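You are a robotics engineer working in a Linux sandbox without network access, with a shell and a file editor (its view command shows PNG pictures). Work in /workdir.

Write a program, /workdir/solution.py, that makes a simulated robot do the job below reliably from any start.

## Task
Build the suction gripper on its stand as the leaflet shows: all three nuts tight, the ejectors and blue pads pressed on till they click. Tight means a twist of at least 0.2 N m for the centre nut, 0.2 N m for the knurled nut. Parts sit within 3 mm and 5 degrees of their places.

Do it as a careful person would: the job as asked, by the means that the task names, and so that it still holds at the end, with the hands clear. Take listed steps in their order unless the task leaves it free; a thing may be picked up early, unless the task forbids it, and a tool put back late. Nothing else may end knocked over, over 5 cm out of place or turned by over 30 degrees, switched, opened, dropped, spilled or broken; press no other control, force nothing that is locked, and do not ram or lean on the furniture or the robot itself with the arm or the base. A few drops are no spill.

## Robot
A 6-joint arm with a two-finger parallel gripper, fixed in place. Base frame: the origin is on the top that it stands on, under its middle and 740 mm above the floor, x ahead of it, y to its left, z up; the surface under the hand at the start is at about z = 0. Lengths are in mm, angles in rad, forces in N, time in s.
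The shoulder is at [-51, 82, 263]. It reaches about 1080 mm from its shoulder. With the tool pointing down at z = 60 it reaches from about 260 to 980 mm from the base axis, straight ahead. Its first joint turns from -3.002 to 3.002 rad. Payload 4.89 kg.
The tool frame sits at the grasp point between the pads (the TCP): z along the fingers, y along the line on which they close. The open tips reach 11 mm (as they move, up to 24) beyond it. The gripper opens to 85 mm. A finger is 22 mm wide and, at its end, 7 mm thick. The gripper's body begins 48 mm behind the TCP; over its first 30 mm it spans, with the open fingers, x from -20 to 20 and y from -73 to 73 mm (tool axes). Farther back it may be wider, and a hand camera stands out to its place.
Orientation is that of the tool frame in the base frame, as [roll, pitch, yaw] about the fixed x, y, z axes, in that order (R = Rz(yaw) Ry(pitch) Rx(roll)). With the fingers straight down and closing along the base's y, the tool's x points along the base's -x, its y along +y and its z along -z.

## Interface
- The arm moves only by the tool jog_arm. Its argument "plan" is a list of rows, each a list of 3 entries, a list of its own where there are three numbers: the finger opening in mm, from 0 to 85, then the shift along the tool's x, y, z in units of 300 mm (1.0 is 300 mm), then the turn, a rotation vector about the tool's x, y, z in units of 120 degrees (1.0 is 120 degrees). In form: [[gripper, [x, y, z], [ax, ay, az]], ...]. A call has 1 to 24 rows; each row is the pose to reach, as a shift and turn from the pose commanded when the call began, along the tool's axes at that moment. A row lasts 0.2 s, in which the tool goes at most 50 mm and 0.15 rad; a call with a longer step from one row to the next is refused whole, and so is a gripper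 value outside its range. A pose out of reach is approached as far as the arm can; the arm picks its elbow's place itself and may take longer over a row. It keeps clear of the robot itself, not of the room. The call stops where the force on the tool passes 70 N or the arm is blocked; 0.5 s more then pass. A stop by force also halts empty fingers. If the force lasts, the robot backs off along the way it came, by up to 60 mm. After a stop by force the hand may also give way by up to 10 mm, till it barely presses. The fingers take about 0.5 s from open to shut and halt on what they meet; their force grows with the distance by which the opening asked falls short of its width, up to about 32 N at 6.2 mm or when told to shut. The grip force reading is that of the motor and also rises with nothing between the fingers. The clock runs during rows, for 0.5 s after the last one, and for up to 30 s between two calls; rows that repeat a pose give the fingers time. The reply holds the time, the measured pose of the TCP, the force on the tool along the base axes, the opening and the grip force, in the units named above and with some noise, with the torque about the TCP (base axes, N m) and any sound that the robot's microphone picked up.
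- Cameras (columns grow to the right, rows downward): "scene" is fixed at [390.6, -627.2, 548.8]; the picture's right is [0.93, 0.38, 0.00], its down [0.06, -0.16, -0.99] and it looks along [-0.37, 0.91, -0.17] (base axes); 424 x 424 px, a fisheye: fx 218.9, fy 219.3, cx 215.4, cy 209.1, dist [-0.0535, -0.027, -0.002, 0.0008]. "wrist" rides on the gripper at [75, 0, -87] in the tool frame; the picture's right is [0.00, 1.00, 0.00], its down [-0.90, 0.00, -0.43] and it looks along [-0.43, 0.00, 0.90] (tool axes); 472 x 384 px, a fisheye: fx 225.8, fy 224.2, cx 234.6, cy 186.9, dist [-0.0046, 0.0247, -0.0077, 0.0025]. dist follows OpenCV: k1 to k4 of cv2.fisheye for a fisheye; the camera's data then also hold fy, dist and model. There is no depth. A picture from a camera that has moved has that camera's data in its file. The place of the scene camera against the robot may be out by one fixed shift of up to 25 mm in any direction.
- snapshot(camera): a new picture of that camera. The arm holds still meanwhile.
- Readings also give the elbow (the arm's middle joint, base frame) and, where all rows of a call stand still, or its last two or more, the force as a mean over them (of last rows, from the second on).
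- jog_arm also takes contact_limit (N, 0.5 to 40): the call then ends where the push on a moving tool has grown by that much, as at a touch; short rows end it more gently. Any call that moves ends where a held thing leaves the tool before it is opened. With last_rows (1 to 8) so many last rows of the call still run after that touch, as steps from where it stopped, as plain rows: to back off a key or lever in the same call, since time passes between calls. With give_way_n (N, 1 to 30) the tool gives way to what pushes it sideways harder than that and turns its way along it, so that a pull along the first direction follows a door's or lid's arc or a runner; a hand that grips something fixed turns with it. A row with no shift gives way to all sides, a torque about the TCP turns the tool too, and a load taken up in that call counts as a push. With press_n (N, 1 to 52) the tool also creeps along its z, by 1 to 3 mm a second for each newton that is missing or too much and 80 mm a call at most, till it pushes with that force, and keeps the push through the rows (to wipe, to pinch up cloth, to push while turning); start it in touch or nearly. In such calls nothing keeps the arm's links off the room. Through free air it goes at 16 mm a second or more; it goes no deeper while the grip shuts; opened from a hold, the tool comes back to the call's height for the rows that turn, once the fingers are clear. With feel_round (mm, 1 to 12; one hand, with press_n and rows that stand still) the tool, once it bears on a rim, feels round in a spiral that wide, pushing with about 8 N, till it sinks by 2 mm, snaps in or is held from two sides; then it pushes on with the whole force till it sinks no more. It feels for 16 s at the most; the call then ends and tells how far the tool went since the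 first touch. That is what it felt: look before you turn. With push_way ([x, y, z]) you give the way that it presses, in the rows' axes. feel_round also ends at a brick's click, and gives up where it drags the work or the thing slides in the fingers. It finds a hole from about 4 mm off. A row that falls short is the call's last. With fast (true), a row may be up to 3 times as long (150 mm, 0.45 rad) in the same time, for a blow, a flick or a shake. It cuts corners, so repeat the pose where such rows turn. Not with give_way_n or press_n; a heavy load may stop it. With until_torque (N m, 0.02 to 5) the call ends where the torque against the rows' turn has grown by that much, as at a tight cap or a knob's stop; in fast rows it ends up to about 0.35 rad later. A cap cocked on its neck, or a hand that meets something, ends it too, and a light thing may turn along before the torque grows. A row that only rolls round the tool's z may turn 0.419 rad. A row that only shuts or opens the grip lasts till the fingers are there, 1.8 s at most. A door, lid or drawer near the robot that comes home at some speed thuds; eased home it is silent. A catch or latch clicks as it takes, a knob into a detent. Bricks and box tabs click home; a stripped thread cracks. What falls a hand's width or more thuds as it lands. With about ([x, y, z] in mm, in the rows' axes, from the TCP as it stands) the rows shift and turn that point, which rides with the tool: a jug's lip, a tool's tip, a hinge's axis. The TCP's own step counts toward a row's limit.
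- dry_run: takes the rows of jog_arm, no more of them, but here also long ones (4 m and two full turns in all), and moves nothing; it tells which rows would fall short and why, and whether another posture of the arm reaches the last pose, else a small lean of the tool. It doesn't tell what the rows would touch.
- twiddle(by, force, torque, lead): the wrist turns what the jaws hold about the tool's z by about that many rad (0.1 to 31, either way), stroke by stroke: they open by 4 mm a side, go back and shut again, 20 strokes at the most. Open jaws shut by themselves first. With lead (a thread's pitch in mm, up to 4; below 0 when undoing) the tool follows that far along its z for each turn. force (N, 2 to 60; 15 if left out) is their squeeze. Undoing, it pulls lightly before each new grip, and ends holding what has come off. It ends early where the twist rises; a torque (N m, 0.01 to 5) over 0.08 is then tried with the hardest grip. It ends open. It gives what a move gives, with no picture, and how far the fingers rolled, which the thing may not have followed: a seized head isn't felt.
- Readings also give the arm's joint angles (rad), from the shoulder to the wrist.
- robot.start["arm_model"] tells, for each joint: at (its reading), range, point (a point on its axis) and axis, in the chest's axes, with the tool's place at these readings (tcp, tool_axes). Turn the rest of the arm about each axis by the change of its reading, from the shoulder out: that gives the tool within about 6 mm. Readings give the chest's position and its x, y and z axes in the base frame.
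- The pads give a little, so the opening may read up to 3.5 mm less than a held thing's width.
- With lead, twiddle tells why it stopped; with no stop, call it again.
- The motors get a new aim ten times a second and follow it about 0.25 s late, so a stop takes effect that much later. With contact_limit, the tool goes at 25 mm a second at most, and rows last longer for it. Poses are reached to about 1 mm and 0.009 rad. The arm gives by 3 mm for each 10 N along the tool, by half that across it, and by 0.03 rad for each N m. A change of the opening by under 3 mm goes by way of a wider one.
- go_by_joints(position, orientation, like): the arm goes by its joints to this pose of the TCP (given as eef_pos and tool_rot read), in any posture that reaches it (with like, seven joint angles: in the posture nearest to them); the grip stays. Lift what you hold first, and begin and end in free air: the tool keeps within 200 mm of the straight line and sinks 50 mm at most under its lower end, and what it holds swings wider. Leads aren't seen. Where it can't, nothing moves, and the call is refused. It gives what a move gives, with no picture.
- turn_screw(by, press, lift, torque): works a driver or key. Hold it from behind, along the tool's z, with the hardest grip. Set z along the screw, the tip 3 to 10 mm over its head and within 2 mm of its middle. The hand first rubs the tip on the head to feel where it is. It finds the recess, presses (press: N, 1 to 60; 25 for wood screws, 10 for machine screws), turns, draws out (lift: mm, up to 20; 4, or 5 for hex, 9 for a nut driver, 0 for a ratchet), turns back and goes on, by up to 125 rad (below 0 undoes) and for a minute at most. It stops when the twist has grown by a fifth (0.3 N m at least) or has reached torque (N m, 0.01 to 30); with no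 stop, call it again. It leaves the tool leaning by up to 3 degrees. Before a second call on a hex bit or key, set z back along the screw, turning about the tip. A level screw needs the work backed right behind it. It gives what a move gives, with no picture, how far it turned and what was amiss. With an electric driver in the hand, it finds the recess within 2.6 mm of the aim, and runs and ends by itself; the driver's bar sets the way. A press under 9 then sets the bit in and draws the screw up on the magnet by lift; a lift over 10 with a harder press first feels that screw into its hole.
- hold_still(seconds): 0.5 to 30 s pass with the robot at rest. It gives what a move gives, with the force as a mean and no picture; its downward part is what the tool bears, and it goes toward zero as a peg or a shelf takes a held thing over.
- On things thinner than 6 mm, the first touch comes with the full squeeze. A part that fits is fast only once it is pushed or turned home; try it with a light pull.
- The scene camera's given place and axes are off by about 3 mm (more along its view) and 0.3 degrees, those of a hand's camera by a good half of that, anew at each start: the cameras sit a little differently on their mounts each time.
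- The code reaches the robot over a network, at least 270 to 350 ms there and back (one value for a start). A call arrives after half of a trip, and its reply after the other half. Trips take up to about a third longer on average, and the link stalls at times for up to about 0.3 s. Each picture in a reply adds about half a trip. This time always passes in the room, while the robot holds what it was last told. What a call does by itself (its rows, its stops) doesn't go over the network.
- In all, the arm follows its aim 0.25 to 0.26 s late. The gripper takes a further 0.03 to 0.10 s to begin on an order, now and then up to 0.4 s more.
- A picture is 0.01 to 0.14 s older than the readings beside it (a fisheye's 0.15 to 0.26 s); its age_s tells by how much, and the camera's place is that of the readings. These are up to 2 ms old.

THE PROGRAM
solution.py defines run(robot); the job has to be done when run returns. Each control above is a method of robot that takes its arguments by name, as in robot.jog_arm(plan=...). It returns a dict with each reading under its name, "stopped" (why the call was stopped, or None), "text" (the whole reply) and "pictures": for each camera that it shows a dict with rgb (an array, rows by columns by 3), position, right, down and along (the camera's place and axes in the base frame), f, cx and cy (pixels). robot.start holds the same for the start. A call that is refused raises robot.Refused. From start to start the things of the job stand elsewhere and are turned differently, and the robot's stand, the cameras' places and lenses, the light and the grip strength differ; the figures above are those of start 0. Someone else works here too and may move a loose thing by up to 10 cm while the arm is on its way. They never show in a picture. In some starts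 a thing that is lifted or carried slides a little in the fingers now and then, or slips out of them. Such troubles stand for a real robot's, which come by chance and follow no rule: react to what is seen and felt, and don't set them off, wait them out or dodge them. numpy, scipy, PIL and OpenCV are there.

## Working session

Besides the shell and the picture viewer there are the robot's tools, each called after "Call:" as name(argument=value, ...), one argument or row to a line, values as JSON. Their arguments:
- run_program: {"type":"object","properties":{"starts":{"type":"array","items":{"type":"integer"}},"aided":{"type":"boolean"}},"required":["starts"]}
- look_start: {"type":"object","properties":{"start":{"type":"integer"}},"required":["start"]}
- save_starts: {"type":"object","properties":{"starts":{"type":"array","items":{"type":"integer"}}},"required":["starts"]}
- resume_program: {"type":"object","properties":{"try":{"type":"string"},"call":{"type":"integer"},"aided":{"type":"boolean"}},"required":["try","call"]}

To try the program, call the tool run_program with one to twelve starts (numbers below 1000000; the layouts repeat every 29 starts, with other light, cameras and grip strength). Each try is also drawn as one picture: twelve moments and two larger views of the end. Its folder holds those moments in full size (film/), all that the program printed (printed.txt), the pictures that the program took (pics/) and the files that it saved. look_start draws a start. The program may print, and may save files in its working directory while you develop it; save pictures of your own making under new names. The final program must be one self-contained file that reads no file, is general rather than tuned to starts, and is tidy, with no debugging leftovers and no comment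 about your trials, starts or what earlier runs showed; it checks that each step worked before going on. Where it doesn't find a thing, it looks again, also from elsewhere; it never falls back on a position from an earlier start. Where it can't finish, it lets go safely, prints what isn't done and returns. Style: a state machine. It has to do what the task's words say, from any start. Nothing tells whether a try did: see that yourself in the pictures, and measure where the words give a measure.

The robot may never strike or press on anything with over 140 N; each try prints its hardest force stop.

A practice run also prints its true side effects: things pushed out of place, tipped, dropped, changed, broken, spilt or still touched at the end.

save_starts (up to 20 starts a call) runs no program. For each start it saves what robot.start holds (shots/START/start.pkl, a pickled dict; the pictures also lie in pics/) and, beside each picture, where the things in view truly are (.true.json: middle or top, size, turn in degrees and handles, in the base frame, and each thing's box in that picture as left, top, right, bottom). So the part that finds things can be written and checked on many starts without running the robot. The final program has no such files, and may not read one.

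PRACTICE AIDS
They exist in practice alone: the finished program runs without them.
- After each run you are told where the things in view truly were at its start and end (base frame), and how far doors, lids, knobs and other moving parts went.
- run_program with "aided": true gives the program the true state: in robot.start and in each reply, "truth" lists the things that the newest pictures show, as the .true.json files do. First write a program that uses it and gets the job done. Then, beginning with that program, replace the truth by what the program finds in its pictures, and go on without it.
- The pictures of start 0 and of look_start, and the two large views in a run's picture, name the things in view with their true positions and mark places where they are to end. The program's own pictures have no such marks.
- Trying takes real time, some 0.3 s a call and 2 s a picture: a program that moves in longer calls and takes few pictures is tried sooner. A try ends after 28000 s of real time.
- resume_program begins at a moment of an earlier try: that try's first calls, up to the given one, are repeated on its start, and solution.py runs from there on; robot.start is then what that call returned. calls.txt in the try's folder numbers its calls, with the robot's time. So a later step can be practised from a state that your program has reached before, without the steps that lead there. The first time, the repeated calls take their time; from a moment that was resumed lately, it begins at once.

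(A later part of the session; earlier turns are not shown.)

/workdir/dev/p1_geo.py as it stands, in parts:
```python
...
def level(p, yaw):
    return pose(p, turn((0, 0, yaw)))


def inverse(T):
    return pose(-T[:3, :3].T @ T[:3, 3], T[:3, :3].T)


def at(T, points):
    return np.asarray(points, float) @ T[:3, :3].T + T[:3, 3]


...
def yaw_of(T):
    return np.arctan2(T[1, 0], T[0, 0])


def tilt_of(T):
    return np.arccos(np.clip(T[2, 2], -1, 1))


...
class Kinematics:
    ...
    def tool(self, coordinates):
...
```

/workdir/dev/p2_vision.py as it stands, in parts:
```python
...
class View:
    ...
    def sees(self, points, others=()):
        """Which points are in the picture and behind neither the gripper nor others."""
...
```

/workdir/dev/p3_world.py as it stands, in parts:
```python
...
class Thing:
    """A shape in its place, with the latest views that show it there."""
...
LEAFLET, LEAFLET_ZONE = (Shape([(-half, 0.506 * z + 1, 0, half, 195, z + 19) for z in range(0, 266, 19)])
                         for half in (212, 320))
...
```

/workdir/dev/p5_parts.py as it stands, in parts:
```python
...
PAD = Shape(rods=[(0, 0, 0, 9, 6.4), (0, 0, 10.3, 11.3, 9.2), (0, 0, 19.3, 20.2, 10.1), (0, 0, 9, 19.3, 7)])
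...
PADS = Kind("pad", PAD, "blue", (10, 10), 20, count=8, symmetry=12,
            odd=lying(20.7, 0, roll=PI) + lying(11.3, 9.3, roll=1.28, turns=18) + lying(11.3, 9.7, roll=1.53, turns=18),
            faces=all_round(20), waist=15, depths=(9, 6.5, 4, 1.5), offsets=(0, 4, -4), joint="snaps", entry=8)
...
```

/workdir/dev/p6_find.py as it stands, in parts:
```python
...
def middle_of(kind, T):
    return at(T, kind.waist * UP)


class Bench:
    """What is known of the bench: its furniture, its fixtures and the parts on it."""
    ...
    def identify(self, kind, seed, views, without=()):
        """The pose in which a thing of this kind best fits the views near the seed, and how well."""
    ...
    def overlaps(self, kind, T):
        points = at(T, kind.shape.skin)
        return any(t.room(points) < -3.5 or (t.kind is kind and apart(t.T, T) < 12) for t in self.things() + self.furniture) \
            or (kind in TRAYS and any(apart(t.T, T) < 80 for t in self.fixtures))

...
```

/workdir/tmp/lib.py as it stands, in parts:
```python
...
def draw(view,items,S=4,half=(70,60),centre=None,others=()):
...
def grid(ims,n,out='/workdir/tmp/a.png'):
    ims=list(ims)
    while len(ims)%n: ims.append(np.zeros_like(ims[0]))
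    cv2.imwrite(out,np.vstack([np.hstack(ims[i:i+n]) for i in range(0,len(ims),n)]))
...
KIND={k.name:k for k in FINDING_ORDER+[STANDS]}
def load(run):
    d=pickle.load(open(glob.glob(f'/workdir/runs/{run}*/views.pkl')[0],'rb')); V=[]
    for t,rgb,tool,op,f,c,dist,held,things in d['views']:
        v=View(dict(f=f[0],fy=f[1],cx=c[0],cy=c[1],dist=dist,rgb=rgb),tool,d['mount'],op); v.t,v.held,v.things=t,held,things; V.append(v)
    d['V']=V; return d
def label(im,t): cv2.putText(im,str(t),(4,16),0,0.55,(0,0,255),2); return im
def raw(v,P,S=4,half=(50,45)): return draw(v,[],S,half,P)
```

View /workdir/runs/020_start7/film.png

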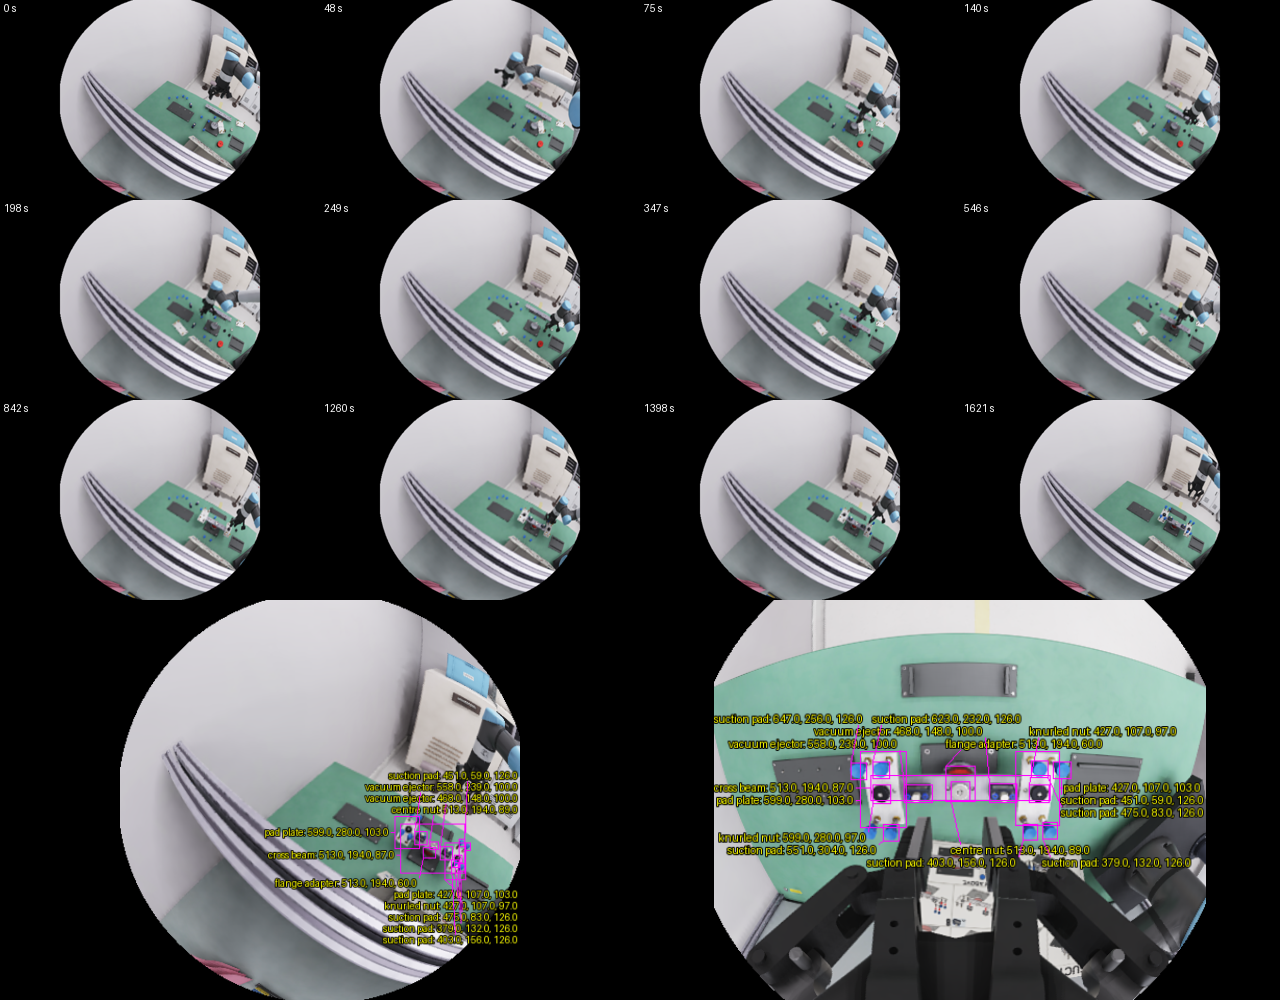

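```bash
cd /workdir && cat > tmp/t1.py <<'E'
exec(open('/workdir/tmp/lib.py').read())
d=load('020_start7'); V=d['V']
ims=[label(raw(V[i],at(V[i].tool,(0,0,15)),4,(45,45)),i) for i in (102,103,104,109)]
grid(ims,4)
for i in (102,103,109,110):
    for t in d['truths'][i]:
        if 'pad'==t['name'][-3:] and np.linalg.norm(np.array(t.get('middle',t.get('top')))-V[i].tool[:3,3])<90: print(i,at(inverse(V[i].tool),t['middle']),t)
E
python3 tmp/t1.py; grep -h "hold q" runs/020*/log.txt | awk '{print $4}' | sort -n | awk '{a[int($1*10)]++} END{for(i=0;i<=10;i++) print i/10,a[i]}'; grep -B1 -h "hold q 0\.[0-4]" runs/020*/log.txt | cut -c1-130
```

```text
0 10
0.1 
0.2 
0.3 
0.4 11
0.5 10
0.6 34
0.7 77
0.8 106
0.9 59
1 22
 1248.3     look 108
 1248.3   hold q 0.40 change [ 0.75  0.09  0.   -0.   -0.    0.  ] mid [-1.21 -0.09 15.44] w 19.7
--
 1367.3     look 124
 1367.3   hold q 0.47 change [ 0.3  -0.21 -0.    0.    0.   -0.32] mid [-1.07  0.2  14.99] w 19.1
--
  946.0     look 99
  946.0   hold q 0.45 change [ 0.36  0.28  0.    0.   -0.    0.03] mid [ 0.06 -0.28 25.67] w 25.7
--
 1343.6     look 133
 1343.6   hold q 0.00 change [0. 0. 0. 0. 0. 0.] mid [ 0.03 -0.   22.72] w 19.9
--
 1537.9     look 160
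 1537.9   hold q 0.42 change [ 0.34  0.26 -0.   -0.    0.    0.48] mid [-0.32 -0.26 17.6 ] w 19.8
--
 1115.8     look 92
 1115.8   hold q 0.41 change [ 0.1   0.11  0.    0.    0.   -0.15] mid [-0.31 -0.11 19.4 ] w 37.8
--
 1149.4     look 96
 1149.4   hold q 0.42 change [-0.2   0.12 -0.   -0.    0.    0.25] mid [-0.38 -0.12 18.7 ] w 37.9
--
 1177.5     look 100
 1177.5   hold q 0.00 change [0. 0. 0. 0. 0. 0.] mid [ 0.48  0.   14.9 ] w 19.8
--
 1428.8     look 134
 1428.8   hold q 0.44 change [ 1.46 -0.4  -0.    0.    0.   -0.54] mid [-2.13  0.38 17.33] w 19.5
--
 1356.6     look 119
 1356.6   hold q 0.49 change [ 0.27 -0.3  -0.   -0.    0.   -0.02] mid [-0.43  0.3  18.54] w 38.0
--
  156.0     look 26
  156.0   hold q 0.43 change [ 0.32 -0.15 -0.    0.    0.    0.  ] mid [ 0.05  0.15 14.9 ] w 19.8
--
 1184.1     look 103
 1184.1   hold q 0.00 change [0. 0. 0. 0. 0. 0.] mid [ 0.19 -0.24 15.1 ] w 16.0
--
 1206.2     look 104
 1206.2   hold q 0.00 change [0. 0. 0. 0. 0. 0.] mid [ 0.19 -0.24 15.1 ] w 16.0
 1208.0     look 105
 1208.0   hold q 0.00 change [0. 0. 0. 0. 0. 0.] mid [ 0.19 -0.24 15.1 ] w 16.0
--
 1226.7     look 106
 1226.7   hold q 0.00 change [0. 0. 0. 0. 0. 0.] mid [ 0.19 -0.24 15.1 ] w 16.0
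 1228.4     look 107
 1228.4   hold q 0.00 change [0. 0. 0. 0. 0. 0.] mid [ 0.19 -0.24 15.1 ] w 16.0
--
 1251.6     look 108
 1251.6   hold q 0.00 change [0. 0. 0. 0. 0. 0.] mid [ 0.19 -0.24 15.1 ] w 16.0
 1257.7     look 109
 1257.7   hold q 0.00 change [0. 0. 0. 0. 0. 0.] mid [ 0.19 -0.24 15.1 ] w 16.0
--
 1352.5     look 123
 1352.5   hold q 0.49 change [-0.   -0.12  0.46  0.    0.   -0.  ] mid [ 0.33  0.31 15.16] w 19.3
--
 1419.5     look 131
 1419.5   hold q 0.40 change [-0.   -0.    1.33  0.    0.   -0.  ] mid [ 1.11  0.34 13.39] w 18.9
--
  220.9     look 34
  220.9   hold q 0.00 change [0. 0. 0. 0. 0. 0.] mid [ 0.05  0.   14.9 ] w 19.7Traceback (most recent call last):
  File "/workdir/tmp/t1.py", line 7, in <module>
    if 'pad'==t['name'][-3:] and np.linalg.norm(np.array(t.get('middle',t.get('top')))-V[i].tool[:3,3])<90: print(i,at(inverse(V[i].tool),t['middle']),t)
                                                ~~~~~~~~~~~~~~~~~~~~~~~~~~~~~~~~~~~~~~^~~~~~~~~~~~~~~~
TypeError: unsupported operand type(s) for -: 'NoneType' and 'float'
```

View /workdir/tmp/a.png

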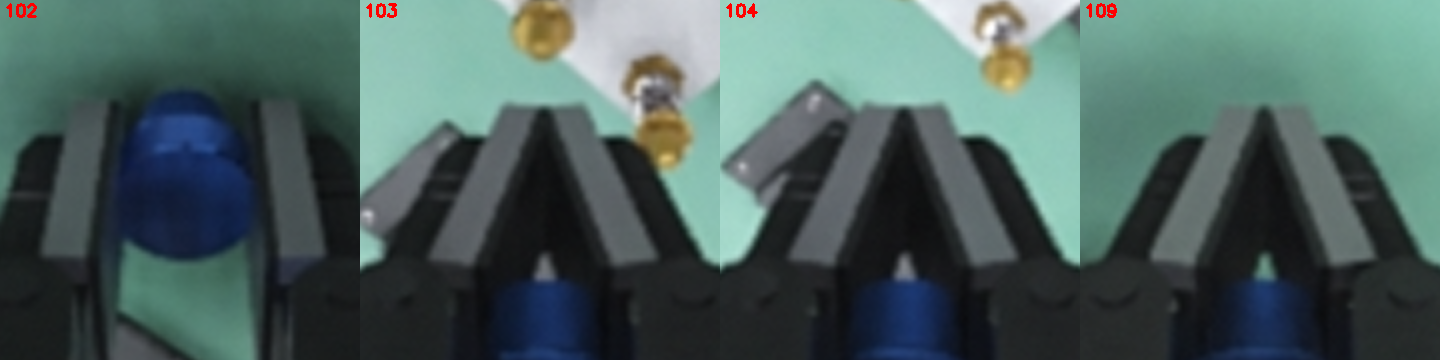

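```bash
cd /workdir && awk '$1>1215 && $1<1600' runs/020_start13/log.txt | grep -v "look\|settle\|press\|feel \[" | cut -c1-200 | head -90; python3 - <<'E'
import pickle
d=pickle.load(open('/workdir/runs/020_start13/views.pkl','rb'))
print(len(d['truths'][5])); print(d['truths'][5][:3]); print([t['name'] for t in d['truths'][5]])
E
```

```text
 1215.6   height -0.9667023012869009
 1215.6 SAY the ejector is on
 1215.6 plan ejector [677.93 599.88  -3.6 ] tilt 1 aside False ('cost 0.1 sq 1 flip 0 open 30 back 48 worldlean 1', 'tip', array([0., 0., 6.])) cpu 0.2
 1221.3   refresh True [  -0.84    0.6     3.62   -0.59    1.94 -179.79]
 1221.3 plan ejector [677.64 598.81  -0.  ] tilt 0 aside False ('cost 0.1 sq 1 flip 0 open 30 back 48 worldlean 0', 'tip', array([ 0., -0.,  6.])) cpu 0.1
 1224.3   refresh True [-0.03 -0.14 -0.    0.   -0.    0.62]
 1231.7   grip 0 18.1 [0.19 0.08 0.12]
 1231.7   hold q 0.82 change [-0.19  0.45  0.    0.   -0.   -0.8 ] mid [ 0.01 -0.45 17.1 ] w 18.1
 1238.1   hold q 0.85 change [ 0.    0.03 -0.06  0.   -0.   -0.35] mid [ 0.01 -0.48 17.16] w 18.1
 1245.4     reply ['heard: snap']
 1249.4   height -0.7082381680158107
 1249.4 SAY the ejector is on
 1249.4 plan pad [448.7  277.47  -0.  ] tilt 0 aside False ('cost 0.0 sq 1 flip 0 open 32 back 48 worldlean 0', 'tip', array([0., 0., 6.])) cpu 0.3
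 1252.3   refresh False [0. 0. 0. 0. 0. 0.]
 1252.3 SAY pick: the pad isn't where it was
 1259.4   detect 2 [('pad', array([716.69, 250.51,   9.24]), 88)]
 1259.4 plan pad [735.25 178.48   4.  ] tilt 0 aside False ('cost 1.5 sq 1 flip 0 open 32 back 48 worldlean 0', 'tip', array([4., 0., 6.])) cpu 0.7
 1264.4   refresh True [ 0.62 -0.09 -0.   -0.   -0.    0.  ]
 1270.6   grip 0 19.6 [ 0.11  0.06 -0.53]
 1270.6   hold q 0.52 change [ 0.63  0.08 -0.   -0.   -0.   -0.  ] mid [ 3.25 -0.08 14.7 ] w 19.6
 1276.3   hold q 0.75 change [-0.    0.16 -0.36  0.   -0.    0.  ] mid [ 3.25 -0.23 15.06] w 19.6
 1287.9     reply ['heard: snap']
 1292.4   height 1.0420690737647362
 1292.4 SAY the pad is on
 1292.4 plan pad [532.44 369.8    0.02] tilt 0 aside False ('cost 0.0 sq 1 flip 0 open 32 back 60 worldlean 0', 'tip', array([0., 0., 6.])) cpu 0.6
 1296.6   refresh True [-0.14 -0.16  0.   -0.   -0.   -0.  ]
 1303.1   grip 0 20.0 [ 0.04  0.16 -0.06]
 1303.1   hold q 0.71 change [ 0.38  0.11  0.   -0.   -0.    0.  ] mid [-1.01 -0.11 15.48] w 20.0
 1308.9   hold q 0.64 change [ 0.   -0.02  0.61  0.    0.   -0.  ] mid [-1.01 -0.1  14.86] w 20.0
 1316.3     reply ['heard: snap']
 1320.7   height 0.10233684030598056
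 1320.7 SAY the pad is on
 1320.7 plan pad [716.69 250.51   9.24] tilt 88 aside False False cpu 1.6
 1320.7 plan pad [729.36 254.45   0.02] tilt 0 aside False ('cost 5.1 sq 0 flip 0 open 32 back 48 worldlean 9', 'tip', array([-0.22,  0.13, 13.52])) cpu 10.3
 1337.2   refresh True [-0.42  0.08 -0.    0.    0.   -0.  ]
 1343.6   grip 0 19.9 [-0.14  0.28  0.03]
 1343.6   hold q 0.00 change [0. 0. 0. 0. 0. 0.] mid [ 0.03 -0.   22.72] w 19.9
 1349.0   hold q 0.87 change [-8.16  0.2   4.01  0.04 23.63  0.31] mid [ 0.   -0.21 20.41] w 19.9
 1353.3   feel touched [ 4.16  0.42 -5.69]
 1356.3     reply ['out of reach, approached as far as the arm can: row 4 (row 4: joint 3 at its end (1 is at the shoulder); short']
 1356.3   refresh True [-6.68  3.82  0.   -0.    0.   -0.  ]
 1356.3 SAY put the pad aside
 1356.3 plan pad [716.69 250.51   9.24] tilt 88 aside False ('cost 5.4 sq 0 flip 0 open 32 back 48 worldlean 19', 'tip', array([-0.  , -3.71, 13.51])) cpu 1.3
 1364.0   refresh False [0. 0. 0. 0. 0. 0.]
 1364.0 SAY pick: the pad isn't where it was
 1378.8   detect 2 []
 1378.8 plan pad [763.74 211.14   0.02] tilt 0 aside False ('cost 0.0 sq 1 flip 0 open 32 back 48 worldlean 0', 'tip', array([0., 0., 6.])) cpu 0.9
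 1386.4   refresh True [ 0.27 -0.1   0.   -0.   -0.    0.  ]
 1392.8   grip 0 19.5 [ 0.04 -0.4   0.48]
 1392.8   hold q 0.80 change [-0.1   0.15  0.   -0.    0.   -0.  ] mid [ 0.28 -0.15 15.28] w 19.5
 1397.5   hold q 0.76 change [ 0.    0.08 -0.1  -0.    0.   -0.  ] mid [ 0.28 -0.23 15.39] w 19.5
 1409.3     reply ['heard: snap']
 1413.3   height 1.1063984004826466
 1413.3 SAY the pad is on
 1413.3 plan pad [664.47 510.94   0.  ] tilt 0 aside False ('cost 0.0 sq 1 flip 0 open 32 back 48 worldlean 0', 'tip', array([0., 0., 6.])) cpu 0.5
 1419.0   refresh True [ 0.38 -0.24  0.    0.   -0.    0.  ]
 1425.4   grip 0 19.9 [-0.23  0.04 -0.02]
 1425.4   hold q 0.69 change [ 0.45  0.16  0.   -0.   -0.    0.  ] mid [-0.64 -0.16 14.8 ] w 19.9
 1432.2   hold q 0.76 change [-0.   -0.01 -0.   -0.   -0.    0.  ] mid [-0.64 -0.16 14.8 ] w 19.9
 1441.7     reply ['heard: snap']
 1446.1   height 1.9311321354957158
 1446.1 SAY the pad is on
 1446.1 plan pad [861.76 300.62  -0.  ] tilt 0 aside False ('cost 0.0 sq 1 flip 0 open 32 back 48 worldlean 0', 'tip', array([0., 0., 6.])) cpu 0.8
 1451.5   refresh True [ 0.44  0.15 -0.   -0.   -0.   -0.  ]
 1457.8   grip 0 19.8 [-0.15  0.11  0.01]
 1457.8   hold q 0.86 change [ 0.57  0.11  0.    0.   -0.    0.  ] mid [-0.67 -0.11 15.6 ] w 19.8
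 1462.9   hold q 0.88 change [-0.    0.08 -0.    0.   -0.    0.  ] mid [-0.67 -0.18 15.6 ] w 19.8
 1468.4     reply ['heard: snap']
 1472.8   height 0.3365276322962103
 1472.8 SAY the pad is on
 1472.8 plan pad [860.25 578.07  -0.  ] tilt 0 aside False ('cost 3.5 sq 0 flip 0 open 32 back 48 worldlean 19', 'tip', array([ 2.9 , -0.78,  6.52])) cpu 0.9
 1476.9   refresh True [ 0.78 -0.21 -0.    0.    0.    0.  ]
 1483.3   grip 0 19.9 [ 0.21  0.12 -0.15]
 1483.3   hold q 0.53 change [ 0.47  0.05  0.    0.   -0.   -0.08] mid [ 0.12 -0.05 14.96] w 19.9
 1488.9   hold q 0.89 change [-0.   -0.01 -0.08 -0.   -0.    0.06] mid [ 0.12 -0.03 15.04] w 19.9
 1493.5   feel touched [-1.66  0.66 -4.68]
 1496.4   refresh True [-0.83 -0.   -0.    0.    0.   -0.  ]
 1496.4 SAY put the pad aside
 1496.4 plan pad [661.43 523.86   0.02] tilt 0 aside False ('cost 0.0 sq 1 flip 0 open 32 back 48 worldlean 0', 'tip', array([0., 0., 6.])) cpu 0.4
 1498.7   refresh True [-0.06  0.31 -0.    0.    0.   -0.  ]
 1505.2   grip 0 19.7 [ 0.14 -0.02  0.09]
 1505.2   hold q 0.69 change [ 0.72  0.2   0.   -0.   -0.    0.  ] mid [-0.61 -0.2  15.08] w 19.7
 1510.8   hold q 0.75 change [-0.   -0.01  0.02 -0.    0.    0.  ] mid [-0.61 -0.19 15.06] w 19.7
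 1520.3     reply ['heard: snap']
 1524.8   height 0.10602776262035718
 1524.8 SAY the pad is on
 1524.8 plan pad [912.84 614.63  -0.  ] tilt 0 aside False ('cost 4.7 sq 0 flip 0 open 32 back 48 worldlean 38', 'tip', array([ 3.95, -1.06,  9.95])) cpu 2.5
 1530.9   refresh True [ 2.79 -0.86  0.   -0.    0.   -0.  ]
 1537.9   grip 0 19.8 [-0.27  0.07  0.  ]
 1537.9   hold q 0.42 change [ 0.34  0.26 -0.   -0.    0.    0.48] mid [-0.32 -0.26 17.6 ] w 19.8
16
[{'name': 'flange adapter', 'centre': [428.0, -84.0, 10.0], 'size': [55.0, 56.0, 20.0], 'yaw': 131.0, 'tilt': 0, 'foot_top_z': [0.0, 20.0]}, {'name': 'cross beam', 'centre': [561.0, 128.0, 31.0], 'size': [300.0, 40.0, 35.0], 'yaw': 131.0, 'tilt': 2, 'foot_top_z': [9.0, 53.0]}, {'name': 'pad plate', 'centre': [351.0, -252.0, 21.0], 'size': [56.0, 124.0, 42.0], 'yaw': 116.0, 'tilt': 0, 'foot_top_z': [0.0, 42.0]}]
['flange adapter', 'cross beam', 'pad plate', 'pad plate', 'centre nut', 'knurled nut', 'knurled nut', 'vacuum ejector', 'vacuum ejector', 'suction pad', 'suction pad', 'suction pad', 'suction pad', 'suction pad', 'suction pad', 'suction pad']
```

```bash
cd /workdir && awk '$1>1560' runs/020_start13/log.txt | grep "detect\|SAY" | cut -c1-200; cat > tmp/t1.py <<'E'
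exec(open('/workdir/tmp/lib.py').read())
d=load('020_start13'); V=d['V']
P=np.array([400,362,10.])
print(at(inverse(d['leaflet']),P), d['leaflet'][:3,3],np.degrees(yaw_of(d['leaflet'])))
vs=[i for i,v in enumerate(V) if v.t>1250 and v.sees(P[None])[0]]
vs=sorted(vs,key=lambda i:np.linalg.norm(V[i].eye-P))[:8]
grid([label(draw(V[i],[(LEAFLET,d['leaflet'])],3,(55,45),P),f'{i} {V[i].t:.0f} {np.linalg.norm(V[i].eye-P):.0f}') for i in vs],4)
E
python3 tmp/t1.py
```

```text
 1564.0 SAY put the pad aside
 1595.5 SAY the pad is on
 1670.2   detect 14 [('pad', array([403.95, 352.78,   9.24]), 88)]
 1762.5   detect 14 []
 1837.5   detect 14 []
 1909.1   detect 14 []
 1986.5   detect 14 []
 2057.1   detect 14 []
 2057.1 SAY the pad is nowhere to be seen
[ -2.97 -15.88   9.75] [393.27 376.69   0.25] 35.2276735324363
```

View /workdir/tmp/a.png

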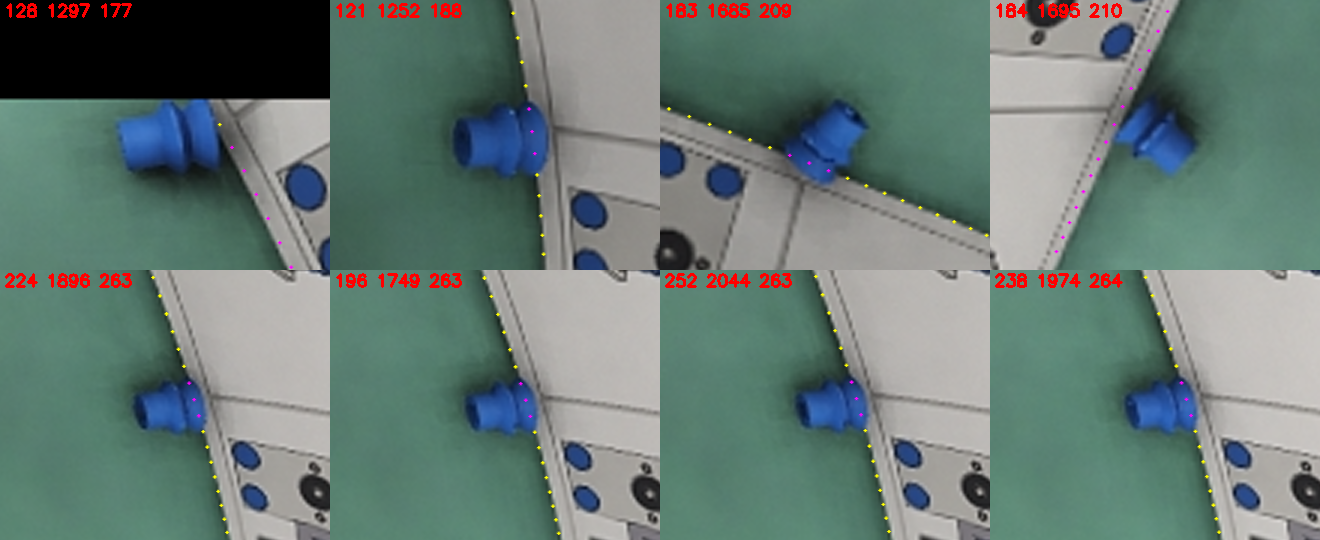

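```bash
cd /workdir && cat >> tmp/lib.py <<'E'
def bench_at(d,i,drop=None):
    b=Bench(d['mat']); b.unknown=[]; b.furniture.append(Thing(LEAFLET,d['leaflet']))
    st=[T for n,T in d['V'][i].things if n=='stand'][0]
    for n,T in d['V'][i].things:
        k=KIND[n]
        if drop is not None and np.linalg.norm(T[:3,3]-drop)<25 and k.faces: continue
        (b.fixtures if not k.faces else b.built if T[2,3]>45 and np.linalg.norm(at(inverse(st),T[:3,3])[:2]/(160,70))<1.3 else b.loose).append(Thing(k.shape,T,k))
    return b
def track(d,name,P=None,R=150):
    last=None
    for i,tr in enumerate(d['truths']):
        cur=sorted((tuple(t['centre']),t['tilt']) for t in tr or [] if name in t['name'] and (P is None or np.linalg.norm(np.array(t['centre'])-P)<R))
        if cur and cur!=last: print(i,d['V'][i].t,cur); last=cur
E
cat > tmp/t1.py <<'E'
exec(open('/workdir/tmp/lib.py').read())
d=load('020_start13'); V=d['V']
P=np.array([400,362,10.])
track(d,'suction pad',P,110)
b=bench_at(d,183,P)
for ids in ([183,184],[121],[196,224]):
    vs=[V[i] for i in ids]
    T,s=b.identify(PADS,level((400,362,0),0),vs); print(ids,middle_of(PADS,T),np.degrees(tilt_of(T)),s,b.overlaps(PADS,T))
    if ids[0]==183: T0=T
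grid([label(draw(V[i],[(PAD,T0)],6,(30,30),P),i) for i in (183,184,121,196)],4)
E
python3 tmp/t1.py
```

```text
0 4.5 [((448.0, 277.0, 10.0), 0)]
58 536.0 [((400.0, 362.0, 10.0), 88)]
[183, 184] [398.6  366.58  11.63] 83.93419915382448 0.5748459653369243 False
[121] [399.13 366.65   9.85] 87.66254277561973 0.7346478873239436 False
[196, 224] [398.39 367.48   9.85] 87.66254260759011 0.7980281690140845 False
```

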